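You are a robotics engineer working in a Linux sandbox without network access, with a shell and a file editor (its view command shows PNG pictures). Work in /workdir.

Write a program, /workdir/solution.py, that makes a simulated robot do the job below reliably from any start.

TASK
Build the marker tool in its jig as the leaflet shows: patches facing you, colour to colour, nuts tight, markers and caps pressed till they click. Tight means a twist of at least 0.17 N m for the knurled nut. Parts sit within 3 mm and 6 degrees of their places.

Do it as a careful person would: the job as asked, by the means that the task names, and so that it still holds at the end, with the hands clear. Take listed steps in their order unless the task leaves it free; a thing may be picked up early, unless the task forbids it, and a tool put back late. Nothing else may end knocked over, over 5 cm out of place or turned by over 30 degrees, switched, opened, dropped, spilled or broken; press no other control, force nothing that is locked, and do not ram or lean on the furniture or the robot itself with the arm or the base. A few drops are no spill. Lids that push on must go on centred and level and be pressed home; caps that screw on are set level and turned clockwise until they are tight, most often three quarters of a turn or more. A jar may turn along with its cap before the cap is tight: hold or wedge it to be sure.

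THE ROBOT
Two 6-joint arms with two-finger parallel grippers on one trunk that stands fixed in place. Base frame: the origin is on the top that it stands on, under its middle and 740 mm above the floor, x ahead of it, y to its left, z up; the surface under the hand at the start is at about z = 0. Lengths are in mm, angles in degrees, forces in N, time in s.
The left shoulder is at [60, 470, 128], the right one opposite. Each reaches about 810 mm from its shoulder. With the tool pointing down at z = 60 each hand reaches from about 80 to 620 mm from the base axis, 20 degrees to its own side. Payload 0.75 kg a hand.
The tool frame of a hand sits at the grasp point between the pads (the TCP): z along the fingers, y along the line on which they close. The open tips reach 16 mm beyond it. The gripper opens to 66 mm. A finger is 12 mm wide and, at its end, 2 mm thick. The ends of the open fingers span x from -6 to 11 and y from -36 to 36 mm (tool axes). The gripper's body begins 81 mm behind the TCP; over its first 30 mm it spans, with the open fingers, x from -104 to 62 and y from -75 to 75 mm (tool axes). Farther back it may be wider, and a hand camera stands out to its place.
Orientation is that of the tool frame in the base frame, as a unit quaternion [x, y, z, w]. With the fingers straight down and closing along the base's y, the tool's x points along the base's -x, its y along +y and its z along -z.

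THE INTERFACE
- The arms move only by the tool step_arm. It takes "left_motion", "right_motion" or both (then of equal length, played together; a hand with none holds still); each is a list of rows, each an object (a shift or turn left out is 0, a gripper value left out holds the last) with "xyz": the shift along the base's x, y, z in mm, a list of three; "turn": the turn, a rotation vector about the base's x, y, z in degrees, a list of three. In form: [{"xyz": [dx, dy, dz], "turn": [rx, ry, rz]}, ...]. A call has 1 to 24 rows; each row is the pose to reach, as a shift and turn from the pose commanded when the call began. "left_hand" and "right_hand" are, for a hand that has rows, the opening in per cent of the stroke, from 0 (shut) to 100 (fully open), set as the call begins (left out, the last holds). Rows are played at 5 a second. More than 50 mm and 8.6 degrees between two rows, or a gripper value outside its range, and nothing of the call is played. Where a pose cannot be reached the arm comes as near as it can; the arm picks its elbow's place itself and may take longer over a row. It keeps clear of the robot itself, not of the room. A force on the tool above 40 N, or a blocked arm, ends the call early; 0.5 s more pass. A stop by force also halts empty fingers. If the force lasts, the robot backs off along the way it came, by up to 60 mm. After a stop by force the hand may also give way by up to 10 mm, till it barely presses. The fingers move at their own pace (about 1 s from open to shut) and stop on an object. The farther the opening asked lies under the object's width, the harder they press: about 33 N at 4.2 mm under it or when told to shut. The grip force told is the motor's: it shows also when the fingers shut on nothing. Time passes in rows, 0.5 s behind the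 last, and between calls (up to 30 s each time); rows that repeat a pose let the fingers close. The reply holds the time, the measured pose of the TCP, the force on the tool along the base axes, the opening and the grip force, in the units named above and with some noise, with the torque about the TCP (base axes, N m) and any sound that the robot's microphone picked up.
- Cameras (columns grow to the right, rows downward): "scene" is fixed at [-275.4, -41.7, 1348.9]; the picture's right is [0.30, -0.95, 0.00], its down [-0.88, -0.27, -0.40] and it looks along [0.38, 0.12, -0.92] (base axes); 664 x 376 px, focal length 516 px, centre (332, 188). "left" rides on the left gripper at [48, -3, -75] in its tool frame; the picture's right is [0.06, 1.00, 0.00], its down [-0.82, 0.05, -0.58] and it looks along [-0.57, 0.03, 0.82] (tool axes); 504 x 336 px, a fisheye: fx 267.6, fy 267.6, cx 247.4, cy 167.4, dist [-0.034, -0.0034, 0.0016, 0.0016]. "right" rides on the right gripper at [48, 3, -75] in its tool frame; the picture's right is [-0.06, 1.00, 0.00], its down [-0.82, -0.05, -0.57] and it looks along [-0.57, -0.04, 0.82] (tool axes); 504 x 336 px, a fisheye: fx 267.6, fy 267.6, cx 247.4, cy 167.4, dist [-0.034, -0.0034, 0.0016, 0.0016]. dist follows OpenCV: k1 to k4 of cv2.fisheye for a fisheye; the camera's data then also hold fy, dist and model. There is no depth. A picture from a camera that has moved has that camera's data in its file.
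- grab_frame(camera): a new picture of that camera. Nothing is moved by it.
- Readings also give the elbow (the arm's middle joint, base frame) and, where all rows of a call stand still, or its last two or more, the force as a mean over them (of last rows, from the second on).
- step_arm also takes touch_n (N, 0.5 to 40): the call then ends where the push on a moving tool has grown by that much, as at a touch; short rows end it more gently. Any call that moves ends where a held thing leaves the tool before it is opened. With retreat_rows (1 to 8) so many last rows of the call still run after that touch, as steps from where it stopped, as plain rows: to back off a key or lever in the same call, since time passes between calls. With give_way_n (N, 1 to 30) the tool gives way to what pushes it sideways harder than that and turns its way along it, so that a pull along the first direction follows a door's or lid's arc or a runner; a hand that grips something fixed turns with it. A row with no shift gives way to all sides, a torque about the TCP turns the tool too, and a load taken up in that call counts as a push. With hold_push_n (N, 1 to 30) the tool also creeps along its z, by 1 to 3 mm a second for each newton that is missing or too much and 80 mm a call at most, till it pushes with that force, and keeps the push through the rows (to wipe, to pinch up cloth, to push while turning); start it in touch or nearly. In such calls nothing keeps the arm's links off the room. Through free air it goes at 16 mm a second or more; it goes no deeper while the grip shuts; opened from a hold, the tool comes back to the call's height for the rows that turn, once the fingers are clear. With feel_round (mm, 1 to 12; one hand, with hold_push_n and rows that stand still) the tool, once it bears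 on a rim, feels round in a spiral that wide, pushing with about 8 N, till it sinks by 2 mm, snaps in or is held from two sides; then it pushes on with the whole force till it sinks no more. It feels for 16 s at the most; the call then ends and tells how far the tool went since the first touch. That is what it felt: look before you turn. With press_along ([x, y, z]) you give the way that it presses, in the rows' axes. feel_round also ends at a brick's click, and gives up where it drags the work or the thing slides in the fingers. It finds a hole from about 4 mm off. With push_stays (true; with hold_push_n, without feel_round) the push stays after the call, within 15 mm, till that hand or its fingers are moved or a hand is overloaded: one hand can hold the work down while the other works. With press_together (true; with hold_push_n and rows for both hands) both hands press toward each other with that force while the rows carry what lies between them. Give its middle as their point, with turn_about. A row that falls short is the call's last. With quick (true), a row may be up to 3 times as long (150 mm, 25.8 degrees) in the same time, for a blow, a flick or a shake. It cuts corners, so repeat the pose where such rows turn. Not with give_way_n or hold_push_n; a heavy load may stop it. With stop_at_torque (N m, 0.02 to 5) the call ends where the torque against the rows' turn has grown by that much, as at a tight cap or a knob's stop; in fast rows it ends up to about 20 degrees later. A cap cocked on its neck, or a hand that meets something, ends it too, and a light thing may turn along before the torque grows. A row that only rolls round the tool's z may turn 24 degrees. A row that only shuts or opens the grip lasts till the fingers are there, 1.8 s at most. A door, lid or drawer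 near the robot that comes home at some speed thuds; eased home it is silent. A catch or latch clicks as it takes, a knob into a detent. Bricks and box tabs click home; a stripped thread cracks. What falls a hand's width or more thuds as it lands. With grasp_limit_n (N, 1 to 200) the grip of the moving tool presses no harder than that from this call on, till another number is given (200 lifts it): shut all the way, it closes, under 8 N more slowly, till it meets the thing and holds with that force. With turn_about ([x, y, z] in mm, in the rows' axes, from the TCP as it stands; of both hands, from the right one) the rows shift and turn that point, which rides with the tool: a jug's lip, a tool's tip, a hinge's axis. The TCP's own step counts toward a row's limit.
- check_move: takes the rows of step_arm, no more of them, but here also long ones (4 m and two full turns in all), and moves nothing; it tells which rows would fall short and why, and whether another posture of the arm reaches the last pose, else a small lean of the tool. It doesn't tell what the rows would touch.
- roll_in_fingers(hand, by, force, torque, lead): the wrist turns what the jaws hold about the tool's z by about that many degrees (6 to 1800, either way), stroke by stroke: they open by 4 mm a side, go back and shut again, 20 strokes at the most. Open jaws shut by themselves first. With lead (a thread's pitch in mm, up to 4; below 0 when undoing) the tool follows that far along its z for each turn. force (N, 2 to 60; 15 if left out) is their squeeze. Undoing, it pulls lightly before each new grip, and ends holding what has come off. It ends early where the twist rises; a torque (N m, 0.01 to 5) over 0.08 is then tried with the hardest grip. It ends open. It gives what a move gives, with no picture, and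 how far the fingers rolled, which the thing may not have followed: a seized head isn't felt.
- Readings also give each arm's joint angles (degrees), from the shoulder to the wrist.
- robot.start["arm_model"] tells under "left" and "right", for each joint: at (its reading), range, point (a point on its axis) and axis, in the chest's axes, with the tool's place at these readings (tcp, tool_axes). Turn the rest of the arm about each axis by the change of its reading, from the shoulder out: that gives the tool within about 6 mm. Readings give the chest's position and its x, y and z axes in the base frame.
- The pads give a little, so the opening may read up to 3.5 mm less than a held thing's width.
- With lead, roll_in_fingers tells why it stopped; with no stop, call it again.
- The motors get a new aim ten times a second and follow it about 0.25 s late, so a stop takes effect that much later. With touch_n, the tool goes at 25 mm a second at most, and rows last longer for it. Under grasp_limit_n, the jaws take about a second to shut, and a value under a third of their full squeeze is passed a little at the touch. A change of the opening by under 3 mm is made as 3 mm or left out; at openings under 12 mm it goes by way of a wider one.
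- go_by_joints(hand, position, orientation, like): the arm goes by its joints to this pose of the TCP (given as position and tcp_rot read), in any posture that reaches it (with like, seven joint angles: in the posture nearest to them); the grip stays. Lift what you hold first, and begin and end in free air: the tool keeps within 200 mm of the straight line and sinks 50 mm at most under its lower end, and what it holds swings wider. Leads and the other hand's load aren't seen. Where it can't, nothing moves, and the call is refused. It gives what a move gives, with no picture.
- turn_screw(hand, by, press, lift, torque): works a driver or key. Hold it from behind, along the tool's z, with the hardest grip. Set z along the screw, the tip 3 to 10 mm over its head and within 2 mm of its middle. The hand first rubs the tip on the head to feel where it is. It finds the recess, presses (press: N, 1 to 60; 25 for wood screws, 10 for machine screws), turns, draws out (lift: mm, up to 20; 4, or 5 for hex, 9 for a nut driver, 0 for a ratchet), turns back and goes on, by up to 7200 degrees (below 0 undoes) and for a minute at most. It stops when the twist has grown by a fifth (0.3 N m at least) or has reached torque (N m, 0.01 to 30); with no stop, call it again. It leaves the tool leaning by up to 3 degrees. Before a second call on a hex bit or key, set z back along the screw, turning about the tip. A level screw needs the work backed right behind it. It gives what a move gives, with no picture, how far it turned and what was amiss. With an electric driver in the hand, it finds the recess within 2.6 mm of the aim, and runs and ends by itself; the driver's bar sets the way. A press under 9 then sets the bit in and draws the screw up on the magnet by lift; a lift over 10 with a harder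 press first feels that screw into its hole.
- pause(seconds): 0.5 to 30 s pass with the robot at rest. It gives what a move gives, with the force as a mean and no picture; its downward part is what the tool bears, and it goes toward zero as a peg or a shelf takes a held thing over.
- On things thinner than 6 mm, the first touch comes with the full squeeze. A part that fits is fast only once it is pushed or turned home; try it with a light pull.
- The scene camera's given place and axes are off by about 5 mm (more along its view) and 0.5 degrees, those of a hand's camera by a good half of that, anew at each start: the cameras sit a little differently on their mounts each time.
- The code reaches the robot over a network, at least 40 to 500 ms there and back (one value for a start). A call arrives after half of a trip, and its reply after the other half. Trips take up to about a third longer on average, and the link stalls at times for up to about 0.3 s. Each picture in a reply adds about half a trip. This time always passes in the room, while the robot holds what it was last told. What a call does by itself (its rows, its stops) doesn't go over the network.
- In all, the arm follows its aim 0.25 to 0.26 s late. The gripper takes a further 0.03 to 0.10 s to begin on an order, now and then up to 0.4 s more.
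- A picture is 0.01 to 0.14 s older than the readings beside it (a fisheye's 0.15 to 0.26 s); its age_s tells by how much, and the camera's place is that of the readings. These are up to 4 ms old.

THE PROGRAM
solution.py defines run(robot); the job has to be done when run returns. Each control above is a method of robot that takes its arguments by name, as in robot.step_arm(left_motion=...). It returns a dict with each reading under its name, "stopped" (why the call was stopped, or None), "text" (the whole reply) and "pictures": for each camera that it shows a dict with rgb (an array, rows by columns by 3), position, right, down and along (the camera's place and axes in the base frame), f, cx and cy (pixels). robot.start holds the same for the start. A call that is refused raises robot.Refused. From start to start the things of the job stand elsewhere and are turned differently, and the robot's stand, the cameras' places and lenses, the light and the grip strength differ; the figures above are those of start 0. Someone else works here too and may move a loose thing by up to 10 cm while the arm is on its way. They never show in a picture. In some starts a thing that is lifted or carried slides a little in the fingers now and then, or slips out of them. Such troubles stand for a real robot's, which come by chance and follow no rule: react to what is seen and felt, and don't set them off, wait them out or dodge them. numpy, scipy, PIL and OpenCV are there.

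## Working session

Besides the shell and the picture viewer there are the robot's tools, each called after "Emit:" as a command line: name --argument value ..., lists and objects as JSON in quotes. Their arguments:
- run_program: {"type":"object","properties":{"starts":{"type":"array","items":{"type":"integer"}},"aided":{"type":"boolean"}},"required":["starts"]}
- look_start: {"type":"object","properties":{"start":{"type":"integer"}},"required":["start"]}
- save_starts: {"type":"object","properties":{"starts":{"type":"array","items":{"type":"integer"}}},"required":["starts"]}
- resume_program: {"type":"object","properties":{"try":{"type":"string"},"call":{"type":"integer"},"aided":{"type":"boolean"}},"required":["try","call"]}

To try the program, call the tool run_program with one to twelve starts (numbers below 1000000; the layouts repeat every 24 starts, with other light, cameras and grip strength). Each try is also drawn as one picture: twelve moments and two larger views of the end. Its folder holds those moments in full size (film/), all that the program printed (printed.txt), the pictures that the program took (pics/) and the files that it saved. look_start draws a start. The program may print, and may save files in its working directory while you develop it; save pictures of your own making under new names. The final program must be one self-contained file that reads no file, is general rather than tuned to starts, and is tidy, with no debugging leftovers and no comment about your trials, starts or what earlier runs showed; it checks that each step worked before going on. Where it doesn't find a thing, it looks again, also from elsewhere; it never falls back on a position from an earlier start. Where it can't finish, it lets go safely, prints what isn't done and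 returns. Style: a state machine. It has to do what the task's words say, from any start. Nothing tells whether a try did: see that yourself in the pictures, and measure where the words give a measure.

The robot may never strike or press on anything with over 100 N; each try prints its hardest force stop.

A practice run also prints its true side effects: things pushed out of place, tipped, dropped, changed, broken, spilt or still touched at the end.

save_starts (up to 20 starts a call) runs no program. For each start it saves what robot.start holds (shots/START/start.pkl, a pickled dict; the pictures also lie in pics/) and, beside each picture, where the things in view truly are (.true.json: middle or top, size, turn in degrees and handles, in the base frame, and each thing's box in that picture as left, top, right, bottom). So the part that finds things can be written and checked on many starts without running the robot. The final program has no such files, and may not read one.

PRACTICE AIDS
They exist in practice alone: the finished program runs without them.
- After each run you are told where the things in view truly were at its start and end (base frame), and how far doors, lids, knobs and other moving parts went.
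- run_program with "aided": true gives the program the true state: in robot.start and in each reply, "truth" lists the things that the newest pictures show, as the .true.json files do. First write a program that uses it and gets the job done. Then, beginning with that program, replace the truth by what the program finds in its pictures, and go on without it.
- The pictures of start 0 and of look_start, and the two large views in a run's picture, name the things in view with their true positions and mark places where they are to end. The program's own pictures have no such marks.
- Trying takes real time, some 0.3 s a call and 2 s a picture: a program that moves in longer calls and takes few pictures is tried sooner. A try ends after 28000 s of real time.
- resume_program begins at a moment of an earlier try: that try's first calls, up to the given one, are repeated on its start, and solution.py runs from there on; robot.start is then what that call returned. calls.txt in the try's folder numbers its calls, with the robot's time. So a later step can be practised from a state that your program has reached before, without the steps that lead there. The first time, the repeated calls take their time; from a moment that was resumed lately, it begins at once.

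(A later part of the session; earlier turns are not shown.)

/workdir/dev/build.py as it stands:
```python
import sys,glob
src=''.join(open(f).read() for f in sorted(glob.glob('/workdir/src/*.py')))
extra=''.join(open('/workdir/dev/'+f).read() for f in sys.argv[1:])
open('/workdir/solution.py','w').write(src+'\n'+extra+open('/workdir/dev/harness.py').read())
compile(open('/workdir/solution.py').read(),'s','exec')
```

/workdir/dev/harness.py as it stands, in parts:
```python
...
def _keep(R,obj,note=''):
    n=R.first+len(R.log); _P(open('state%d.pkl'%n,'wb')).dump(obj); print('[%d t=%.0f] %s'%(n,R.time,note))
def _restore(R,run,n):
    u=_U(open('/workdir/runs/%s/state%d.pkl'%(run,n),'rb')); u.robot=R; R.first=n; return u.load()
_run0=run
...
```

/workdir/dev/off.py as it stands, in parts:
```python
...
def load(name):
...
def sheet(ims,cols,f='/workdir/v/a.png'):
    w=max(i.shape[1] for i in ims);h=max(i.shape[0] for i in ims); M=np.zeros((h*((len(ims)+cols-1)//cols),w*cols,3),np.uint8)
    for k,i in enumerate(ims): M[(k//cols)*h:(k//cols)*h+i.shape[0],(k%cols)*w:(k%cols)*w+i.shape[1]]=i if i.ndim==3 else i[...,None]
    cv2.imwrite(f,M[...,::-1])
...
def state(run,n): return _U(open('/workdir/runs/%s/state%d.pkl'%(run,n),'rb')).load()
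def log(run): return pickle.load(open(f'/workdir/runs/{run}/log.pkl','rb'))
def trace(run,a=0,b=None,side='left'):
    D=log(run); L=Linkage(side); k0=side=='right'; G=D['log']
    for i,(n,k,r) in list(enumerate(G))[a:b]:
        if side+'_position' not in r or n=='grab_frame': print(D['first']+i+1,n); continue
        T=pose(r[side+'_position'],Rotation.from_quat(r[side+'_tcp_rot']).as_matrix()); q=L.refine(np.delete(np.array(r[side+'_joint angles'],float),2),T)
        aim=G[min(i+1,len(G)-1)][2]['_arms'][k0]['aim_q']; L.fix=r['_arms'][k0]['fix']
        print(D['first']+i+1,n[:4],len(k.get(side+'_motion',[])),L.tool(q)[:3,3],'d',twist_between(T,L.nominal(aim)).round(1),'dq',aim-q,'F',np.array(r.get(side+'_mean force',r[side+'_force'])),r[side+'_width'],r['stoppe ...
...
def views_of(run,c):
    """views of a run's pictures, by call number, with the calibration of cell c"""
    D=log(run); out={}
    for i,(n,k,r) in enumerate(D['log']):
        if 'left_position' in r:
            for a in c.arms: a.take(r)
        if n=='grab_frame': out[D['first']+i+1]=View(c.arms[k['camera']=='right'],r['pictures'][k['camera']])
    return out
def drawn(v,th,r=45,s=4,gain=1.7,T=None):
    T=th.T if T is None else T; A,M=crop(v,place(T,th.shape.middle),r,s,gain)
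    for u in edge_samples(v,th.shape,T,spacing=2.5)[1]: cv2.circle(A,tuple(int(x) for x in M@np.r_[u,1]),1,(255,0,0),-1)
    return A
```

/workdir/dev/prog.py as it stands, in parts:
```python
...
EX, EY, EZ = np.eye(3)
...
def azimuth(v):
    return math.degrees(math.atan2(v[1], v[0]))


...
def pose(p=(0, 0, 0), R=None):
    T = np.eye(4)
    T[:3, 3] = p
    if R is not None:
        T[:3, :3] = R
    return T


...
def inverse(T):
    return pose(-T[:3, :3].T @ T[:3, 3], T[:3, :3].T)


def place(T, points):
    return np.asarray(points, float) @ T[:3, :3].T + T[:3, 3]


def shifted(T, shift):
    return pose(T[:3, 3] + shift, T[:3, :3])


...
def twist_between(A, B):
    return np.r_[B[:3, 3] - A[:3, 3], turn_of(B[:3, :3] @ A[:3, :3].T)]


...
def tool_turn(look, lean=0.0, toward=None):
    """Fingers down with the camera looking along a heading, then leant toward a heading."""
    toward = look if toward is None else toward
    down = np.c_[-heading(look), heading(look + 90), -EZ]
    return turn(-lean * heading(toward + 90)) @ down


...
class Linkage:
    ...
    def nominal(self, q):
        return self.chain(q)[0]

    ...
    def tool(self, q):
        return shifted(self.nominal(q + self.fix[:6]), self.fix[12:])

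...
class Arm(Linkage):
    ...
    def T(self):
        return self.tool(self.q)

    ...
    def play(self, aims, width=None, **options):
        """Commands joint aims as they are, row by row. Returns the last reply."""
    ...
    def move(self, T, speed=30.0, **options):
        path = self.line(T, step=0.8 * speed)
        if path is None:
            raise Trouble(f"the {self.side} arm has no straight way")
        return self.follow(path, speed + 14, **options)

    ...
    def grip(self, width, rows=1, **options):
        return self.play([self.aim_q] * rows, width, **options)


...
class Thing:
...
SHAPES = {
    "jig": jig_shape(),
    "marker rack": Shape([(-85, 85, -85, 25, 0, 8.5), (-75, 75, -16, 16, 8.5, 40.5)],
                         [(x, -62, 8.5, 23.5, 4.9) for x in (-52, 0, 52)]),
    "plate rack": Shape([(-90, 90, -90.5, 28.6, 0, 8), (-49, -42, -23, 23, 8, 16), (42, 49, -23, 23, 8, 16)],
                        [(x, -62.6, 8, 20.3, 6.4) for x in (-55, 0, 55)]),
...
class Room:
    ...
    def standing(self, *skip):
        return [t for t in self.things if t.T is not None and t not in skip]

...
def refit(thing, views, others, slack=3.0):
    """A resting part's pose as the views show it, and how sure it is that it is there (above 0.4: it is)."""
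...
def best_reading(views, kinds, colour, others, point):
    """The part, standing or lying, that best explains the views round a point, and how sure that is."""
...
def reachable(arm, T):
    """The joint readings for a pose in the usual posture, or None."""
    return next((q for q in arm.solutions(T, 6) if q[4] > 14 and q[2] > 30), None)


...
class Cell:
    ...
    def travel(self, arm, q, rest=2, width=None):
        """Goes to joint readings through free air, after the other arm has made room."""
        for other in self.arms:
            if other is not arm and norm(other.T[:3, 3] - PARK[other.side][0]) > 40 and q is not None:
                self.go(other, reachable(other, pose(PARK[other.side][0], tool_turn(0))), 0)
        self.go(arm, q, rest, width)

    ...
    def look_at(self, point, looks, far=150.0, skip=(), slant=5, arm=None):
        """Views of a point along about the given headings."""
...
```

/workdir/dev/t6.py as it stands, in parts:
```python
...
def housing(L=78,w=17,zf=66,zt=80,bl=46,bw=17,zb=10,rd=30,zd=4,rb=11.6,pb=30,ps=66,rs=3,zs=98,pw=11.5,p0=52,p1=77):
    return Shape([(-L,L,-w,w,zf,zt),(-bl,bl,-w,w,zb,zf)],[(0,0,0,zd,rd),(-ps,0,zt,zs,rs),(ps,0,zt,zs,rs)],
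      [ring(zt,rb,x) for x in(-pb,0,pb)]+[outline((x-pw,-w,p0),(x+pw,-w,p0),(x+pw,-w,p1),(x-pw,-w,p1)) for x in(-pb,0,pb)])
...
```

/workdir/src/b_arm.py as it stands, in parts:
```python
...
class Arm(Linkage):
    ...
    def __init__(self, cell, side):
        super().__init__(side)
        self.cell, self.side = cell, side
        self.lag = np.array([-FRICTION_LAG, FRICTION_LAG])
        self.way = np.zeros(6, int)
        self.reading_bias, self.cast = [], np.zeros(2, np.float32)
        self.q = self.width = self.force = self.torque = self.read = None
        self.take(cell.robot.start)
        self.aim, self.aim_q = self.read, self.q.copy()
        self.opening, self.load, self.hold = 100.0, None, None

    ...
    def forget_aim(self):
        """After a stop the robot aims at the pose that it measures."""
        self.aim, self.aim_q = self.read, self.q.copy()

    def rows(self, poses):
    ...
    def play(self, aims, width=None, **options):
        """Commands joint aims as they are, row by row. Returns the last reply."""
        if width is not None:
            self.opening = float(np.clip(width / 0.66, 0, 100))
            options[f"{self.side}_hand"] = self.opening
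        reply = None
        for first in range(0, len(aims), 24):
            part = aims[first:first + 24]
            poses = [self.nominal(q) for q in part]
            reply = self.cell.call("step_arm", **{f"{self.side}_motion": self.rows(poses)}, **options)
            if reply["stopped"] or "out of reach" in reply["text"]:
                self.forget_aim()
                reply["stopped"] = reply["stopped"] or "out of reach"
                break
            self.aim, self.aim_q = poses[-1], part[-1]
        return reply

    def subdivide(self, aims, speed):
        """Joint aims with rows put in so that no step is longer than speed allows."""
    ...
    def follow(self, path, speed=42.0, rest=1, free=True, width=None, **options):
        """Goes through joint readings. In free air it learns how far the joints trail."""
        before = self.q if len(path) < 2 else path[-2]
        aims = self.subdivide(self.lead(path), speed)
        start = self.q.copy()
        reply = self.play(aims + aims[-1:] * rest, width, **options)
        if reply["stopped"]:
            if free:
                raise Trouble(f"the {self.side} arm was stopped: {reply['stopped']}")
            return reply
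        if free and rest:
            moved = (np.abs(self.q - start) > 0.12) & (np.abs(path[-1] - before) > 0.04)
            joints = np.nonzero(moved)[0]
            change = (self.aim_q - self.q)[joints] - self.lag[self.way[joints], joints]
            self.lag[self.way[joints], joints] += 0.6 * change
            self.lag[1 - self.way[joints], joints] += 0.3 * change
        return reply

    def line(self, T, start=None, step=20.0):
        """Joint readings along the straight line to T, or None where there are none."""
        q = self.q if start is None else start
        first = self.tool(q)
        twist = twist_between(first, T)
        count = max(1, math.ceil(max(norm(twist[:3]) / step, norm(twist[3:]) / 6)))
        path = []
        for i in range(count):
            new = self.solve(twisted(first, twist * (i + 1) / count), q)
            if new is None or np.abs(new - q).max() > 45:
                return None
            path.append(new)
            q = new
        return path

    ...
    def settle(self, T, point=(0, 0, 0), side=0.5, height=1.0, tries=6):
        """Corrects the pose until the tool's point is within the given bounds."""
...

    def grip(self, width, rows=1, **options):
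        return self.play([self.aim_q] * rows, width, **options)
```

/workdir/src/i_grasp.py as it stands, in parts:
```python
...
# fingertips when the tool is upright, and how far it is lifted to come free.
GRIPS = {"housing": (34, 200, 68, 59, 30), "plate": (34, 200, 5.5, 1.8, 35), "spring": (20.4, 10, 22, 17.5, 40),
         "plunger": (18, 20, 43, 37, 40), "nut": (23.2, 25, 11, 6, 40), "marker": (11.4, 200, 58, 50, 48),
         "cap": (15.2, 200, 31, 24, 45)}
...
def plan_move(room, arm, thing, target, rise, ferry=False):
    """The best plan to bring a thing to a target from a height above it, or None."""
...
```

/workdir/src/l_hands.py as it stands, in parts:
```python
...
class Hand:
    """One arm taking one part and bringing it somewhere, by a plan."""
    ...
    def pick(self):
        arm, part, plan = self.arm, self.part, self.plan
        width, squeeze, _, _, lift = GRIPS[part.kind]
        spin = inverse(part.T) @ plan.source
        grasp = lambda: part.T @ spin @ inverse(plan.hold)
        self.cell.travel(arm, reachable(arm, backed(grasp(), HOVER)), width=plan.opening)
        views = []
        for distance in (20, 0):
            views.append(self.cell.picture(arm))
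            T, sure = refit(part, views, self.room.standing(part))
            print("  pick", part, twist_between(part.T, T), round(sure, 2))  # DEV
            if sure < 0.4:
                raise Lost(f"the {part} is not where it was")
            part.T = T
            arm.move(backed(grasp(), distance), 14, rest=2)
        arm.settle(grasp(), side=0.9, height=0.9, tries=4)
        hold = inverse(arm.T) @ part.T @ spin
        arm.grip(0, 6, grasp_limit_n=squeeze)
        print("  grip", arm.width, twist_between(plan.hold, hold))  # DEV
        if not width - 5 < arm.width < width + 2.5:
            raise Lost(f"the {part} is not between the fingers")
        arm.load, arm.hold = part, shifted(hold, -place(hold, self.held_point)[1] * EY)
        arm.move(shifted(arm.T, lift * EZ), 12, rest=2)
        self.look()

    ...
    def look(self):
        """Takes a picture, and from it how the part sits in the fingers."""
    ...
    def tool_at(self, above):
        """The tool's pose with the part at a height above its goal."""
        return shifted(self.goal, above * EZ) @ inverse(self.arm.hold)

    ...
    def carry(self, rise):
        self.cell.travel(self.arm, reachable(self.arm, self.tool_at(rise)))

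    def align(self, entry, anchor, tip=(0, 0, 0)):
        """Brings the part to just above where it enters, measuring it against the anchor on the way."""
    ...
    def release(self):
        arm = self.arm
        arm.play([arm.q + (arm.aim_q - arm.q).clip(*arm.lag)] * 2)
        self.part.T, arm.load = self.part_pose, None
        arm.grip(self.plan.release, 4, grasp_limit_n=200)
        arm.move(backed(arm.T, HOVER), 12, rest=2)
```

View /workdir/v/a.png

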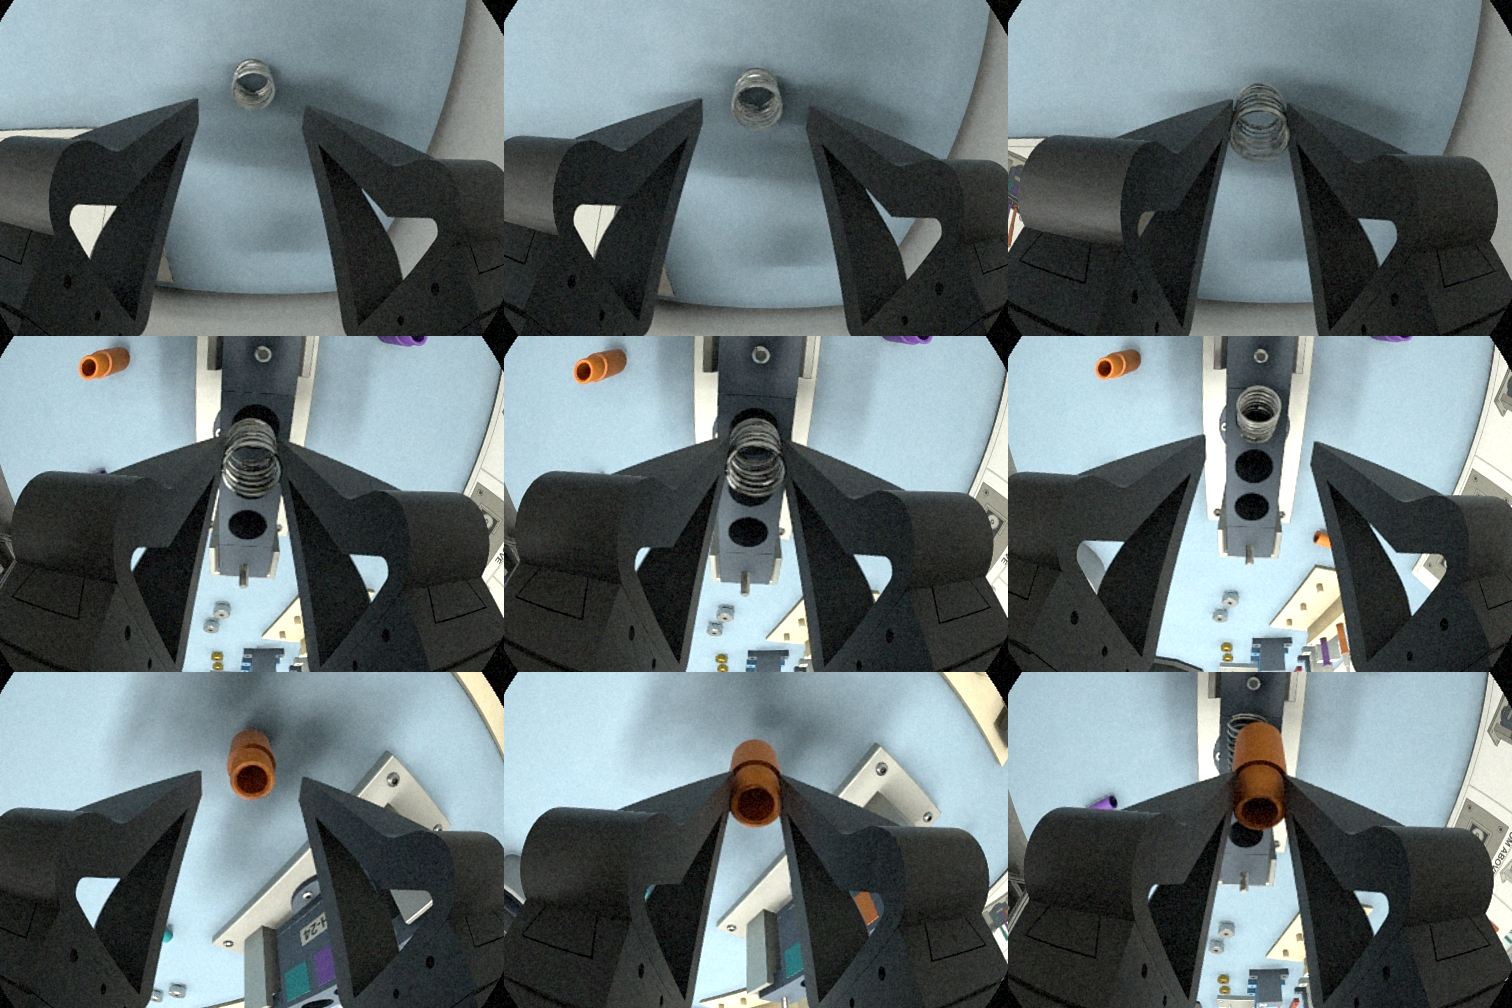

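```bash
cd /workdir/dev; cat > t22.py <<'E'
from off import *
c=state('016_start43',129); V=views_of('016_start43',c); D=log('016_start43'); ims=[]
for n,v in V.items():
    a=D['log'][n-D['first']-1][2]['_arms'][0]
    if a['load']=='spring':
        th=Thing('spring',SHAPES['spring'],v.tool@a['hold']); print(n,a['hold'][:3,3]); ims.append(drawn(v,th,52,4))
    if a['load']=='spring' and len(ims)==3: ims.append(drawn(V[129],Thing('spring',SHAPES['spring'],c.housing.T@pose((-30,0,72))),52,4))
sheet(ims,4)
E
python3 t22.py
```

```text
115 [ 2.    0.11 33.12]
119 [ 2.    0.11 33.12]
123 [ 2.    0.11 33.12]
142 [ 3.07  0.07 33.38]
145 [ 3.07  0.07 33.38]
150 [ 3.07  0.07 33.38]
```

View /workdir/v/a.png

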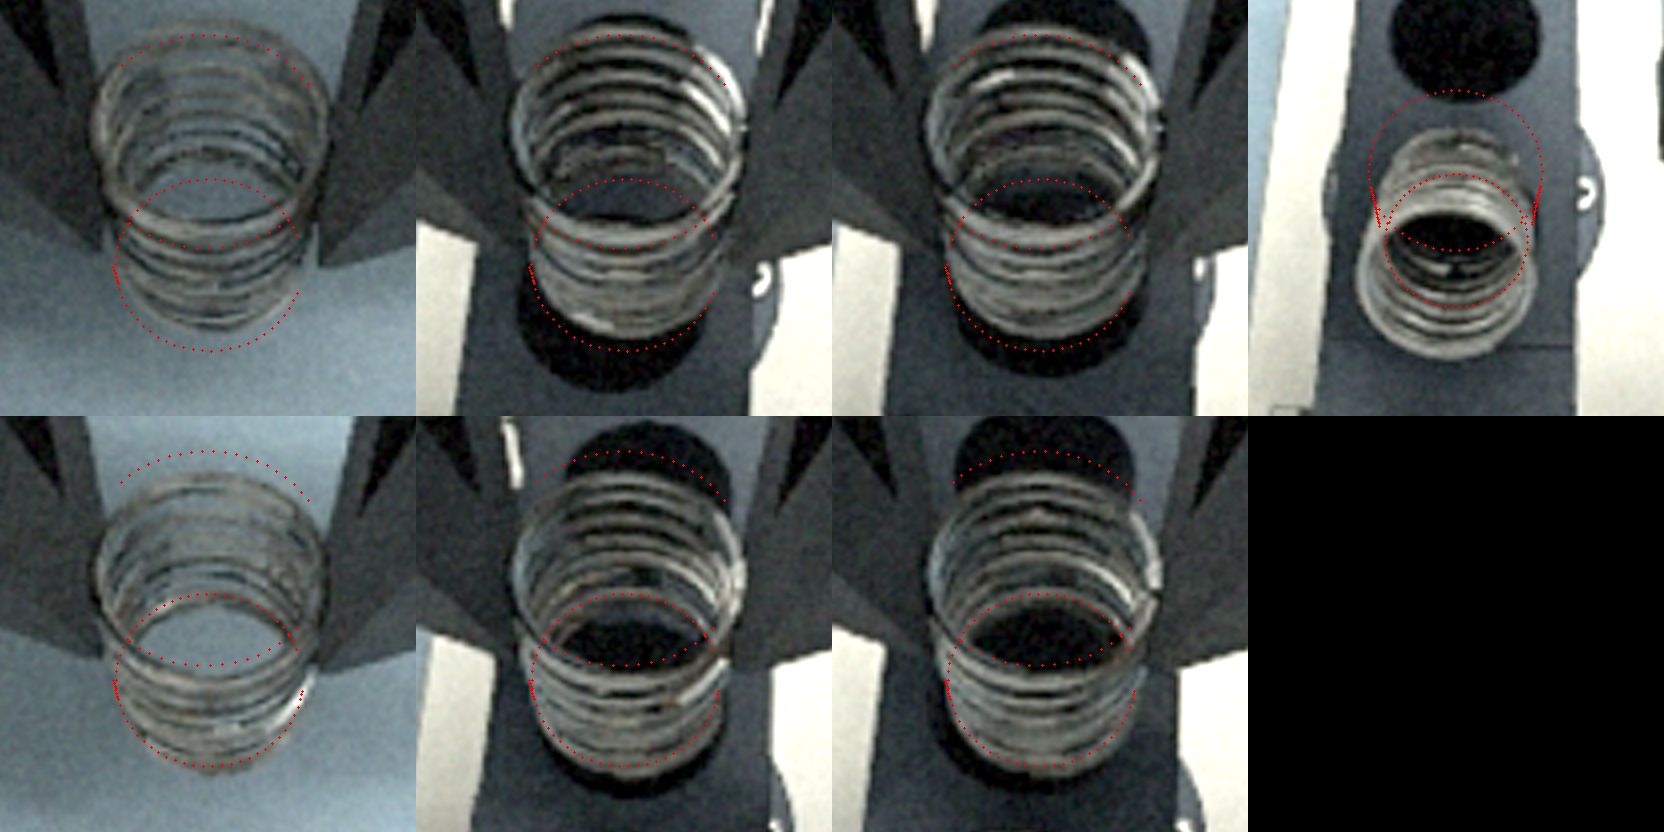

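```bash
cd /workdir; (cd dev; python3 -c "
from off import *
trace('016_start43',36,44); trace('016_start43',63,73)"); cat > dev/x2.py <<'E'
_LIMIT=500
def run(robot):
    c=_restore(robot,'014_start43',99); robot.cell=c; arm=c.left
    def show(s): print(s,arm.T[:3,3],arm.aim_q-arm.q,arm.force,arm.width)
    for mode in range(4):
        c.travel(arm,reachable(arm,pose((450,400,160),tool_turn(0))),width=40); 
        arm.move(pose((450,400,140),tool_turn(0)),14,rest=2); arm.move(pose((450,400,120),tool_turn(0)),14,rest=2); show('there')
        if mode==0: arm.play([arm.aim_q]*6); show('wait')
        if mode==1: arm.grip(20,6); show('20')
        if mode==2: arm.grip(0,6,grasp_limit_n=10); show('limit')
        if mode==3: arm.grip(0,6,grasp_limit_n=200); show('shut')
        arm.play([arm.aim_q]*6); show('wait')
        arm.grip(40,4,grasp_limit_n=200); show('open')
E
python3 dev/build.py x2.py
```

```text
136 step 4 [420.14 458.32  51.29] d [ 1.6  0.1 -3.3  0.4  0.4  0.1] dq [ 0.18  0.82 -0.43 -0.43  0.02  0.51] F [ 1.33 -0.39  4.83] 40.0 
137 grab_frame
138 step 4 [421.89 458.09  31.85] d [ 1.4 -0.9 -2.9  0.2  0.2 -0.1] dq [ 0.23  0.66 -0.31 -0.21 -0.13  0.24] F [1.64 0.37 4.52] 40.0 
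139 step 2 [423.38 457.69  33.39] d [ 9.3 -0.9 12.3  0.2 -2.3  0. ] dq [ 0.24 -1.14 -1.17 -0.34  0.    0.44] F [ 0.8 -0.1 -5.1] 40.0 
140 step 6 [425.48 457.61  34.91] d [ 7.2 -0.8 10.8  0.4 -2.   0.1] dq [ 0.36 -1.11 -0.86 -0.61  0.01  0.82] F [-0.06 -0.39 -2.02] 19.6 
141 step 7 [426.57 457.66  74.2 ] d [ 6.1 -0.8 13.5  0.4 -2.1  0.1] dq [ 0.36 -1.36 -1.05 -0.55  0.31  0.68] F [ 0.22 -0.03 -6.71] 19.6 
142 grab_frame
143 step 14 [278.02 212.82 155.9 ] d [ 0.  -2.6 11.1 -1.3 -1.8 -0.5] dq [ 0.6  -1.47 -0.51 -0.55 -0.16  0.23] F [ 0.82 -0.57 -6.13] 19.6 
163 step 6 [161.94 270.68  99.59] d [ 2.1 -0.7  0.1 -0.6 -0.7  0. ] dq [-0.06 -0.34  0.25 -0.43 -0.79  0.16] F [ 4.35 -7.46  0.54] 37.6 
164 grab_frame
165 step 5 [162.89 272.38  70.9 ] d [ 1.5  0.5 -3.9  0.7 -0.1  0.2] dq [-0.01  0.98  0.04 -0.51 -0.42  0.45] F [-0.76 -0.41  5.22] 37.6 
166 grab_frame
167 step 4 [162.91 273.61  51.24] d [ 1.5  0.  -4.   0.4 -0.1  0.1] dq [-0.13  0.93  0.09 -0.31 -0.73  0.19] F [-0.86 -1.12  5.28] 37.6 
168 step 6 [162.92 273.81  50.94] d [ 1.5 -0.2 -3.7  0.4 -0.1  0.1] dq [-0.11  0.92  0.03 -0.31 -0.66  0.21] F [ 0.17 -0.26  8.34] 16.8 
169 step 7 [163.72 274.39  90.35] d [ 3.6 -3.5  5.6 -1.1 -1.1  0.2] dq [ 0.07 -0.67 -0.64 -0.6  -0.15  0.57] F [ 0.58 -1.59 -7.27] 16.8 
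170 grab_frame
171 step 6 [277.87 245.17 172.91] d [ 2.2 -3.   0.1  0.2 -0.6 -0.2] dq [ 0.48  0.52 -0.59 -0.62 -0.19  0.35] F [-5.77  5.37 -3.48] 16.8 
172 step 4 [279.18 242.31 158.76] d [-1.8  0.3 -8.5  0.7  0.1 -0.2] dq [ 0.5   0.55  1.09 -0.46 -1.03  0.46] F [ 4.02 -3.04 18.8 ] 17.1 
```

Emit:
resume_program --try "014_start43" --call 99

```text
start 43: the program ran to its end; ended at 237 s after 24 calls; force stops 0; side effects: none; picture: runs/017_start43/film.png
truly, at the start (base frame, mm): tool housing middle [368.0, 206.0, 49.0], turned -38.0 degrees; retaining plate middle [312.0, 497.0, 21.0], turned -88.0 degrees; coil spring middle [193.0, 495.0, 10.0], turned 87.0 degrees; orange plunger middle [157.0, 275.0, 25.0], turned 104.0 degrees; coil spring middle [417.0, 457.0, 15.0], turned 174.0 degrees; purple plunger middle [372.0, 315.0, 25.0], turned -138.0 degrees; coil spring middle [492.0, 497.0, 15.0], turned -133.0 degrees; teal plunger middle [182.0, 417.0, 25.0], turned 27.0 degrees; orange marker middle [418.0, -76.0, 69.0], turned 74.0 degrees; orange marker cap middle [372.0, 76.0, 8.0], turned -20.0 degrees; purple marker middle [404.0, -126.0, 69.0], turned 74.0 degrees; purple marker cap middle [107.0, 155.0, 8.0], turned -159.0 degrees; teal marker middle [433.0, -26.0, 69.0], turned 74.0 degrees; teal marker cap middle [165.0, 100.0, 8.0], turned -32.0 degrees; knurled nut middle [229.0, -99.0, 8.0], turned 116.0 degrees; knurled nut middle [247.0, -46.0, 8.0], turned -99.0 degrees
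truly, at the end (base frame, mm): tool housing middle [270.0, 215.0, 59.0], turned -90.0 degrees; retaining plate middle [312.0, 497.0, 21.0], turned -88.0 degrees; coil spring middle [193.0, 495.0, 10.0], turned 87.0 degrees; orange plunger middle [157.0, 275.0, 25.0], turned 104.0 degrees; coil spring middle [417.0, 457.0, 15.0], turned 174.0 degrees; purple plunger middle [372.0, 315.0, 25.0], turned -138.0 degrees; coil spring middle [492.0, 497.0, 15.0], turned -133.0 degrees; teal plunger middle [182.0, 417.0, 25.0], turned 27.0 degrees; orange marker middle [418.0, -76.0, 69.0], turned 74.0 degrees; orange marker cap middle [372.0, 76.0, 8.0], turned -20.0 degrees; purple marker middle [404.0, -126.0, 69.0], turned 74.0 degrees; purple marker cap middle [107.0, 155.0, 8.0], turned -159.0 degrees; teal marker middle [433.0, -26.0, 69.0], turned 74.0 degrees; teal marker cap middle [165.0, 100.0, 8.0], turned -32.0 degrees; knurled nut middle [229.0, -99.0, 8.0], turned 116.0 degrees; knurled nut middle [247.0, -46.0, 8.0], turned -99.0 degrees
there [451.01 400.4  119.64] [ 0.09  0.67 -0.32 -0.34  0.17  0.43] [ 1.36 -0.86  4.51] 40.5
wait [450.81 400.6  119.14] [ 0.06  0.6  -0.33 -0.24  0.12  0.38] [ 0.68 -0.73  4.25] 40.5
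wait [450.41 400.9  118.54] [ 0.09  0.64 -0.51 -0.24  0.25  0.41] [-0.15 -0.52  3.47] 40.5
open [450.31 401.   118.23] [ 0.1   0.65 -0.57 -0.24  0.32  0.42] [-0.67 -0.41  3.41] 40.5
there [450.71 400.31 119.34] [ 0.13  0.49 -0.26 -0.27  0.21  0.18] [ 1.42 -0.37  4.52] 40.5
20 [450.41 400.61 118.23] [ 0.17  0.41 -0.38 -0.29  0.29  0.23] [-1.75  0.3   2.07] 20.5
wait [450.21 400.61 117.92] [ 0.12  0.35 -0.35 -0.19  0.2   0.15] [-2.19  0.44  1.84] 20.5
open [449.72 400.22 117.62] [ 0.17  0.43 -0.52 -0.42  0.32  0.26] [-0.53 -0.01  2.64] 40.5
there [450.21 400.32 119.54] [ 0.17  0.62 -0.27 -0.39  0.17  0.09] [ 1.12 -0.4   4.52] 40.5
limit [449.82 400.42 117.2 ] [ 0.21  0.28 -0.26 -0.46  0.05  0.38] [-2.27  0.37  1.82] 0.0
wait [449.82 400.52 116.99] [ 0.24  0.2  -0.2  -0.48 -0.05  0.41] [-2.75  0.25  0.94] 0.0
open [449.82 400.91 116.69] [ 0.18  0.17 -0.22 -0.24 -0.04  0.28] [0.37 0.01 2.84] 40.0
there [450.11 400.92 119.52] [ 0.22  0.42 -0.06 -0.3  -0.2   0.42] [0.87 0.18 4.27] 40.0
shut [449.91 400.32 118.92] [ 0.18  0.41 -0.17 -0.42 -0.07  0.42] [ 1.05 -0.3   4.12] 0.0
wait [449.71 400.42 118.51] [ 0.2   0.36 -0.17 -0.44 -0.12  0.44] [ 0.45 -0.42  3.5 ] 0.0
open [450.02 400.71 117.32] [ 0.19  0.3  -0.34 -0.31  0.19  0.27] [2.45 0.11 3.62] 40.0
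real 14 s cpu 1 s
```

```bash
cd /workdir; python3 - <<'E'
s=open('src/b_arm.py').read()
s=s.replace('''    def grip(self, width, rows=1, **options):
        return self.play([self.aim_q] * rows, width, **options)''','''    def grip(self, width, rows=1, **options):
        """Works the fingers with the joints aimed at the middle of their friction, where they don't creep."""
        return self.play([self.q + self.lag.mean(0)] * rows, width, **options)''')
open('src/b_arm.py','w').write(s)
s=open('src/l_hands.py').read()
s=s.replace('''        hold = inverse(arm.T) @ part.T @ spin
        arm.grip(0, 6, grasp_limit_n=squeeze)
''','''        arm.grip(0, 5, grasp_limit_n=squeeze)
        hold = inverse(arm.T) @ part.T @ spin
''').replace('''        arm.play([arm.q + (arm.aim_q - arm.q).clip(*arm.lag)] * 2)
''','''        arm.grip(None, 2)
''')
open('src/l_hands.py','w').write(s)
s=open('src/i_grasp.py').read()
s=s.replace('"spring": (20.4, 10,','"spring": (20.4, 200,').replace('"plunger": (18, 20,','"plunger": (18, 200,')
open('src/i_grasp.py','w').write(s)
E
cat > dev/x2.py <<'E'
_LIMIT=500
def run(robot):
    c=_restore(robot,'014_start43',99); robot.cell=c; room=c.room; H=c.housing; arm=c.left
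    P=lambda k,col=None:[p for p in c.parts if p.kind==k and p.colour==col]
    vs=c.look_at(H.middle+30*EZ,(-50,50),170,[H,c.jig],22); T,s=refit(H,vs,room.standing(H)); H.T=T
    p=P('plunger','purple')[0]
    goal=H.T@pose((0,0,80)); plan=plan_move(room,c.left,p,goal,35); h=Hand(c,p,plan)
    h.pick(); h.carry(35); h.align(0,H); _keep(robot,(c,h),'aligned'); G=h.goal; hold=arm.hold
    for dx,dy in [(0,0),(1,0),(0,1),(-1,0),(0,-1),(1.8,0),(0,1.8),(-1.8,0),(0,-1.8)]:
        h.goal=shifted(G,(dx,dy,0)); arm.move(h.tool_at(9),10); arm.move(h.tool_at(4),4); arm.settle(h.tool_at(3),place(arm.hold,(0,0,0)),0.4,2,3)
        a=twist_between(G,h.part_pose)[:3]; r=arm.move(h.tool_at(-7),2.5,free=False,touch_n=6)
        print((dx,dy),a,'->',twist_between(G,h.part_pose)[:3],arm.force,(r['stopped'] or '')[:50])
        if h.height>-4:
            t=robot.time; r=arm.play([arm.aim_q]*2,hold_push_n=8,feel_round=3); print('   feel',twist_between(G,h.part_pose),robot.time-t,r['stopped'],[l for l in r['text'].split('\n') if not l.startswith(('left_','right','chest','time','left j'))])
            arm.forget_aim()
        arm.move(shifted(arm.T,(12-h.height)*EZ),8,rest=2,free=False); h.look()
E
python3 dev/build.py x2.py
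```

```text
(no output)
```

Emit:
resume_program --try "014_start43" --call 99

```text
start 43: the program ran to its end; ended at 392 s after 95 calls; force stops 0; side effects: head plunger purple is still touched; picture: runs/018_start43/film.png
truly, at the start (base frame, mm): tool housing middle [368.0, 206.0, 49.0], turned -38.0 degrees; retaining plate middle [312.0, 497.0, 21.0], turned -88.0 degrees; coil spring middle [193.0, 495.0, 10.0], turned 87.0 degrees; orange plunger middle [157.0, 275.0, 25.0], turned 104.0 degrees; coil spring middle [417.0, 457.0, 15.0], turned 174.0 degrees; purple plunger middle [372.0, 315.0, 25.0], turned -138.0 degrees; coil spring middle [492.0, 497.0, 15.0], turned -133.0 degrees; teal plunger middle [182.0, 417.0, 25.0], turned 27.0 degrees; orange marker middle [418.0, -76.0, 69.0], turned 74.0 degrees; orange marker cap middle [372.0, 76.0, 8.0], turned -20.0 degrees; purple marker middle [404.0, -126.0, 69.0], turned 74.0 degrees; purple marker cap middle [107.0, 155.0, 8.0], turned -159.0 degrees; teal marker middle [433.0, -26.0, 69.0], turned 74.0 degrees; teal marker cap middle [165.0, 100.0, 8.0], turned -32.0 degrees; knurled nut middle [229.0, -99.0, 8.0], turned 116.0 degrees; knurled nut middle [247.0, -46.0, 8.0], turned -99.0 degrees
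truly, at the end (base frame, mm): tool housing middle [270.0, 215.0, 59.0], turned -90.0 degrees; retaining plate middle [312.0, 497.0, 21.0], turned -88.0 degrees; coil spring middle [193.0, 495.0, 10.0], turned 87.0 degrees; orange plunger middle [157.0, 275.0, 25.0], turned 104.0 degrees; coil spring middle [417.0, 457.0, 15.0], turned 174.0 degrees; purple plunger middle [269.0, 217.0, 132.0], turned -178.0 degrees; coil spring middle [492.0, 497.0, 15.0], turned -133.0 degrees; teal plunger middle [182.0, 417.0, 25.0], turned 27.0 degrees; orange marker middle [418.0, -76.0, 69.0], turned 74.0 degrees; orange marker cap middle [372.0, 76.0, 8.0], turned -20.0 degrees; purple marker middle [404.0, -126.0, 69.0], turned 74.0 degrees; purple marker cap middle [107.0, 155.0, 8.0], turned -159.0 degrees; teal marker middle [433.0, -26.0, 69.0], turned 74.0 degrees; teal marker cap middle [165.0, 100.0, 8.0], turned -32.0 degrees; knurled nut middle [229.0, -99.0, 8.0], turned 116.0 degrees; knurled nut middle [247.0, -46.0, 8.0], turned -99.0 degrees
tool went since the first touch: [0.8, -2.2, -32.8]', 'stopped in row 2 (left hand): it sank and bears again, or is held from two sides; the commanded pose is now the measured one']
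  hold [ 0.57 -0.16 -0.14  0.2   1.49  0.01] [0.6  0.6  0.27] 16.7
(0, -1) [-0.03 -0.7   2.81] -> [ 0.18 -0.92 -4.5 ] [-1.3  1.7  1.6] stopped in row 6 (left hand): the force on the too
  hold [ 0.03  0.04  0.04 -0.09  0.07 -0.  ] [0.6  0.59 0.26] 16.7
(1.8, 0) [1.61 0.32 2.57] -> [ 2.32 -0.14 -2.93] [-1.8  1.1  1.9] stopped in row 6 (left hand): the force on the too
   feel [ -0.6   -0.46 -12.29  -0.86  -1.48   0.07] 8.399999999999977 stopped in row 2 (left hand): it sank and bears again, or is held from two sides; the commanded pose is now the measured one ['the left tool went since the first touch: [-4.5, 0.8, -9.0]', 'stopped in row 2 (left hand): it sank and bears again, or is held from two sides; the commanded pose is now the measured one']
  hold [ 0.44  0.18 -0.06 -0.27  0.63 -0.01] [0.61 0.6  0.3 ] 16.7
(0, 1.8) [0.06 1.56 3.06] -> [-0.38  1.5  -2.94] [-1.4  1.2  1.5] stopped in row 7 (left hand): the force on the too
   feel [  0.21   0.07 -36.45  -0.99  -1.02  -0.03] 4.400000000000034 stopped in row 2 (left hand): it sank and bears again, or is held from two sides; the commanded pose is now the measured one ['the left tool went since the first touch: [-0.7, -0.5, -33.2]', 'stopped in row 2 (left hand): it sank and bears again, or is held from two sides; the commanded pose is now the measured one']
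  hold [ 1.03  0.03 -0.03  0.03  1.5  -0.  ] [0.57 0.57 0.29] 16.7
(-1.8, 0) [-0.89 -0.49  2.13] -> [-1.59  0.62 -3.79] [-1.8  3.3 -3.4] stopped in row 5 (left hand): the force on the too
   feel [ -0.42  -1.03 -36.4   -0.7   -0.24  -0.44] 19.599999999999966 None ['the left tool went since the first touch: [0.2, 0.0, 0.1]']
  hold [ 0.01  0.03 -0.22 -0.03 -0.13  0.  ] [0.62 0.61 0.29] 16.6
(0, -1.8) [-1.42 -2.36 -1.77] -> [-0.45 -3.1  -2.57] [ 1.9 -0.4 -1.2] stopped in row 2 (left hand): the force on the too
   feel [ -0.54   1.54 -36.33   1.3    1.25   0.17] 11.299999999999955 stopped in row 2 (left hand): it sank and bears again, or is held from two sides; the commanded pose is now the measured one ['the left tool went since the first touch: [1.2, 3.9, -33.7]', 'stopped in row 2 (left hand): it sank and bears again, or is held from two sides; the commanded pose is now the measured one']
  hold [-0.89 -0.24  0.14  0.3  -1.21  0.01] [0.6  0.6  0.29] 16.7
real 152 s cpu 4 s
```

```bash
cd /workdir; cut -c1-230 runs/018_start43/printed.txt | head -40; cd dev; python3 -c "
from off import *
trace('018_start43',23,48)"
```

```text
  pick purple plunger [-0.65 -0.38 -0.8  -0.12 -0.28 -0.04] 0.79
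  pick purple plunger [ 0.03  0.03 -0.6  -0.03  0.05 -0.01] 0.81
  grip 16.9 [ 1.57  0.06 -0.26 -0.08  0.36 -0.11]
  hold [-0.77 -0.44  0.11  0.15  0.11 -0.  ] [0.61 0.61 0.28] 16.9
  hold [ 0.15  0.11  0.17 -0.16  0.27  0.  ] [0.61 0.6  0.28] 16.9
  anchor [-0.71  0.47  0.34  0.04 -0.11 -0.21] 0.63
  hold [-0.01  0.07  0.05 -0.09  0.03  0.  ] [0.62 0.61 0.26] 16.9
  anchor [-0.48  0.5   0.47  0.04 -0.15 -0.18] 0.65
  aligned True [-0.21 -0.23  3.04] [0.18 0.09 0.19]
[119 t=219] aligned
(0, 0) [0.23 0.17 2.65] -> [-0.36  0.22  2.44] [-0.6  1.8 -1.6] stopped in row 3 (left hand): the force on the too
   feel [ -0.12  -0.26 -37.06  -1.65   0.14   0.31] 20.0 None ['the left tool went since the first touch: [0.6, 1.5, 0.4]']
  hold [-1.14 -0.77 -0.07  0.99 -1.64  0.01] [0.62 0.61 0.3 ] 16.9
(1, 0) [ 1.86  1.56 -2.14] -> [ 0.26  1.18 -5.04] [-2.5  2.1 -5.1] stopped in row 3 (left hand): the force on the too
  hold [-0.17  0.14  0.18 -0.1  -0.1  -0.  ] [0.61 0.6  0.3 ] 16.9
(0, 1) [-0.29 -1.42  7.52] -> [-0.77 -1.66  5.83] [-0.1 -1.3 -1.6] stopped in row 3 (left hand): the force on the too
   feel [ -1.07  -0.03 -22.67  -2.9   -1.84   0.29] 13.199999999999989 stopped in row 2 (left hand): it sank and bears again, or is held from two sides; the commanded pose is now the measured one ['the left tool went since the fir
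  hold [-1.3   0.54 -1.11 -0.71 -2.43 -0.04] [0.58 0.56 0.32] 16.8
(-1, 0) [-1.54  0.32  3.13] -> [-2.39  1.18 -2.88] [-2.3  3.8 -1.5] stopped in row 6 (left hand): the force on the too
   feel [ -0.69   0.07 -36.01   1.66  -0.82   0.6 ] 14.600000000000023 stopped in row 2 (left hand): it sank and bears again, or is held from two sides; the commanded pose is now the measured one ['the left tool went since the fir
  hold [ 0.57 -0.16 -0.14  0.2   1.49  0.01] [0.6  0.6  0.27] 16.7
(0, -1) [-0.03 -0.7   2.81] -> [ 0.18 -0.92 -4.5 ] [-1.3  1.7  1.6] stopped in row 6 (left hand): the force on the too
  hold [ 0.03  0.04  0.04 -0.09  0.07 -0.  ] [0.6  0.59 0.26] 16.7
(1.8, 0) [1.61 0.32 2.57] -> [ 2.32 -0.14 -2.93] [-1.8  1.1  1.9] stopped in row 6 (left hand): the force on the too
   feel [ -0.6   -0.46 -12.29  -0.86  -1.48   0.07] 8.399999999999977 stopped in row 2 (left hand): it sank and bears again, or is held from two sides; the commanded pose is now the measured one ['the left tool went since the firs
  hold [ 0.44  0.18 -0.06 -0.27  0.63 -0.01] [0.61 0.6  0.3 ] 16.7
(0, 1.8) [0.06 1.56 3.06] -> [-0.38  1.5  -2.94] [-1.4  1.2  1.5] stopped in row 7 (left hand): the force on the too
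   feel [  0.21   0.07 -36.45  -0.99  -1.02  -0.03] 4.400000000000034 stopped in row 2 (left hand): it sank and bears again, or is held from two sides; the commanded pose is now the measured one ['the left tool went since the firs
  hold [ 1.03  0.03 -0.03  0.03  1.5  -0.  ] [0.57 0.57 0.29] 16.7
(-1.8, 0) [-0.89 -0.49  2.13] -> [-1.59  0.62 -3.79] [-1.8  3.3 -3.4] stopped in row 5 (left hand): the force on the too
   feel [ -0.42  -1.03 -36.4   -0.7   -0.24  -0.44] 19.599999999999966 None ['the left tool went since the first touch: [0.2, 0.0, 0.1]']
  hold [ 0.01  0.03 -0.22 -0.03 -0.13  0.  ] [0.62 0.61 0.29] 16.6
(0, -1.8) [-1.42 -2.36 -1.77] -> [-0.45 -3.1  -2.57] [ 1.9 -0.4 -1.2] stopped in row 2 (left hand): the force on the too
   feel [ -0.54   1.54 -36.33   1.3    1.25   0.17] 11.299999999999955 stopped in row 2 (left hand): it sank and bears again, or is held from two sides; the commanded pose is now the measured one ['the left tool went since the fir
  hold [-0.89 -0.24  0.14  0.3  -1.21  0.01] [0.6  0.6  0.29] 16.7
real 152 s cpu 4 s
123 step 2 [277.24 214.89 145.45] d [-0.7 -0.8  8.1 -0.9 -1.2 -0.2] dq [ 0.4  -1.29 -0.13 -0.37 -0.    0.32] F [ 5.4 -5.9  0.7] 16.9 
124 step 2 [277.04 214.39 146.35] d [ 1.1 -2.6 11.6 -1.3 -1.5 -0.2] dq [ 0.32 -1.29 -0.81 -0.3   0.19  0.23] F [ 2.5 -1.2 -5.1] 16.9 
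125 step 7 [276.54 214.38 146.15] d [-0. -0.  0.  0. -0. -0.] dq [0. 0. 0. 0. 0. 0.] F [-0.6  1.8 -1.6] 16.9 stopped in row 3 (left hand): the force on the tool changed by as much as was asked; the commanded pose now lies on the row's line, as far along as the tool got
126 step 2 [276.76 215.43 106.67] d [-0.  0. -0. -0. -0. -0.] dq [0. 0. 0. 0. 0. 0.] F [ 1.28 -1.89 11.22] 16.9 
127 step 10 [281.7  219.96 146.32] d [-2.9 -6.  20.8 -3.3 -1.6  0.4] dq [ 0.48 -2.77 -0.91  0.98  0.11  0.67] F [ 0.38 -1.43 -6.99] 16.9 
128 grab_frame
129 step 3 [283.64 218.77 142.56] d [-3.8 -8.  10.7 -1.6 -0.3  0.5] dq [ 0.87 -0.77 -1.27  0.88  0.67  1.1 ] F [-5.9  8.2 -2.9] 16.9 
130 step 4 [281.82 216.95 141.38] d [-6.7 -5.5 16.8 -2.7 -1.1  0.7] dq [ 0.91 -2.63 -0.3   1.01  0.17  1.31] F [ 6.6 -8.6  0.2] 16.9 
131 step 2 [280.02 215.24 141.08] d [-7.  -6.1 16.8 -2.8 -1.   0.6] dq [ 0.96 -2.56 -0.38  1.08  0.19  1.29] F [ 8.5 -8.1  1.2] 16.9 
132 step 2 [278.19 213.93 142.86] d [-4.9 -7.5 18.9 -3.4 -1.2  0.6] dq [ 0.69 -2.6  -0.76  1.33 -0.05  0.97] F [-0.6  1.4 -5.6] 16.9 
133 step 2 [279.11 214.54 141.37] d [-4.7 -3.7 15.6 -2.8 -0.9  0.8] dq [ 0.34 -2.57 -0.13  1.19 -0.05  0.85] F [ 3.5 -5.7  0.1] 16.9 
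134 step 4 [277.73 214.64 138.48] d [-0. -0. -0.  0. -0.  0.] dq [0. 0. 0. 0. 0. 0.] F [-2.5  2.1 -5.1] 16.9 stopped in row 3 (left hand): the force on the tool changed by as much as was asked; the commanded pose now lies on the row's line, as far along as the tool got
135 step 5 [279.08 213.11 162.99] d [ 0.3 -0.4  6.8 -1.1 -0.7 -0. ] dq [-0.08 -1.02 -0.16  0.15 -0.13 -0.14] F [ 1.04 -0.87 -6.46] 16.9 
136 grab_frame
137 step 3 [274.64 210.93 157.89] d [-1.3  0.1 -3.  -0.2  0.4 -0.1] dq [-0.1   0.07  0.51  0.43 -0.42 -0.28] F [ 4.4 -4.   3.6] 16.9 
138 step 5 [273.57 211.05 153.08] d [ 0.   1.6 -5.1 -0.   0.6 -0.1] dq [-0.47  0.27  0.71  0.5  -0.6  -0.69] F [ 1.1 -3.3  2.2] 16.9 
139 step 2 [275.2  213.47 150.18] d [ 0.1  1.4 -4.6  0.2  0.5  0. ] dq [-0.3   0.33  0.54  0.22 -0.42 -0.33] F [ 3.  -3.   3.3] 16.9 
140 step 2 [275.   214.06 149.37] d [-0.7  2.  -3.7  0.4  0.7 -0. ] dq [-0.29  0.3   0.41  0.28  0.   -0.38] F [ 2.9 -3.7  2.3] 16.9 
141 step 2 [276.3  213.17 151.29] d [ 1.4 -1.2 -0.3 -0.3  0.3  0.1] dq [-0.32  0.31 -0.3   0.44 -0.07 -0.33] F [-3.7  4.4 -4.5] 16.9 
142 step 9 [275.8  213.16 149.6 ] d [-0. -0.  0.  0. -0.  0.] dq [0. 0. 0. 0. 0. 0.] F [-0.1 -1.3 -1.6] 16.9 stopped in row 3 (left hand): the force on the tool changed by as much as was asked; the commanded pose now lies on the row's line, as far along as the tool got
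143 step 2 [274.05 216.47 121.14] d [ 0.  0. -0. -0.  0. -0.] dq [0. 0. 0. 0. 0. 0.] F [ 3.3  -2.92 10.65] 16.8 stopped in row 2 (left hand): it sank and bears again, or is held from two sides; the commanded pose is now the measured one
144 step 8 [275.29 215.49 158.34] d [-0.6  0.2  9.2 -1.1 -1.  -0. ] dq [ 0.08 -1.41 -0.21 -0.05  0.18  0.08] F [ 0.93 -0.63 -6.44] 16.8 
145 grab_frame
146 step 3 [275.62 212.33 155.92] d [ 1.8 -0.8 -0.9  0.1  0.2  0.4] dq [-0.2   0.49 -0.39  0.09  0.09  0.19] F [-7.2  5.9 -4.1] 16.8 
147 step 4 [275.24 212.82 148.07] d [-1.2  0.4 -5.7  0.7  0.2  0.1] dq [ 0.27  0.56  0.49 -0.27 -0.33  0.49] F [ 1.5 -1.5  4.4] 16.8 
```

```bash
cd /workdir; python3 - <<'E'
s=open('src/b_arm.py').read()
s=s.replace('''        self.aim, self.aim_q = self.read, self.q.copy()
        self.opening,''','''        self.aim = self.aim_q = self.astray = None
        self.forget_aim()
        self.opening,''')
s=s.replace('''        """After a stop the robot aims at the pose that it measures."""
        self.aim, self.aim_q = self.read, self.q.copy()
''','''        """After a stop or a push the robot aims somewhere near the pose that it measures."""
        self.aim, self.aim_q, self.astray = self.read, self.q.copy(), np.ones(6, bool)
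''')
s=s.replace('''            self.aim, self.aim_q = poses[-1], part[-1]
''','''            self.aim, self.aim_q = poses[-1], part[-1]
        if "hold_push_n" in options:
            self.forget_aim()
''')
a=s.index('        if free and rest:'); b=s.index('    def line(')
s=s[:a]+'''        if free and rest:
            self.learn((np.abs(self.q - start) > 0.12) & (np.abs(path[-1] - before) > 0.04))
        return reply

    def learn(self, moved):
        """From how far the joints that moved now trail: their lag or, if that was unsure, their aim."""
        joints = np.arange(6)
        change = moved * (self.aim_q - self.q - self.lag[self.way, joints])
        self.lag[self.way, joints] += 0.6 * change * ~self.astray
        self.lag[1 - self.way, joints] += 0.4 * change * ~self.astray
        self.aim_q = self.aim_q - change * self.astray
        self.aim, self.astray = self.nominal(self.aim_q), self.astray & ~moved

'''+s[b:]
open('src/b_arm.py','w').write(s)
s=open('dev/harness.py').read()
s=s.replace("u.robot=R; R.first=n; return u.load()","u.robot=R; R.first=n; o=u.load()\n    c=o[0] if isinstance(o,tuple) else getattr(o,'cell',o); R.cell=c\n    for a in c.arms: a.astray=getattr(a,'astray',np.zeros(6,bool))\n    return o")
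open('dev/harness.py','w').write(s)
E
cat > dev/x2.py <<'E'
_LIMIT=500
def run(robot):
    c=_restore(robot,'014_start43',99); robot.cell=c; room=c.room; H=c.housing; arm=c.left
    P=lambda k,col=None:[p for p in c.parts if p.kind==k and p.colour==col]
    vs=c.look_at(H.middle+30*EZ,(-50,50),170,[H,c.jig],22); T,s=refit(H,vs,room.standing(H)); H.T=T
    p=P('spring')[0]; a=azimuth(p.middle-c.left.shoulder); vs=c.look_at(p.middle,(a-50,a+50),skip=[p],slant=22)
    p.T=best_reading(vs,('spring',),None,room.standing(p),p.middle*(1,1,0))[0].T
    goal=H.T@pose((0,0,80)); plan=plan_move(room,c.left,p,goal,35); h=Hand(c,p,plan)
    h.pick(); h.carry(35); h.align(0,H); _keep(robot,(c,h),'aligned'); G=h.goal; hold=arm.hold
    for dx,dy in [(0,0),(0,1),(-1,0),(0,-1),(2,0),(0,2.5),(0,-2.5)]:
        h.goal=shifted(G,(dx,dy,0)); arm.move(h.tool_at(9),10); arm.move(h.tool_at(4),4); arm.settle(h.tool_at(3),place(arm.hold,(0,0,0)),0.4,2,3)
        a=twist_between(G,h.part_pose)[:3]; r=arm.move(h.tool_at(-5),3,free=False)
        print((dx,dy),a,'->',twist_between(G,h.part_pose)[:3],arm.force,(r['stopped'] or '')[:50])
        if arm.force[2]>8:
            t=robot.time; r=arm.play([arm.aim_q]*2,hold_push_n=5,feel_round=3); print('   feel',twist_between(G,h.part_pose),round(robot.time-t),(r['stopped'] or '')[30:80])
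        arm.move(shifted(arm.T,(12-h.height)*EZ),8,rest=2); h.look()
E
python3 dev/build.py x2.py
```

```text
(no output)
```

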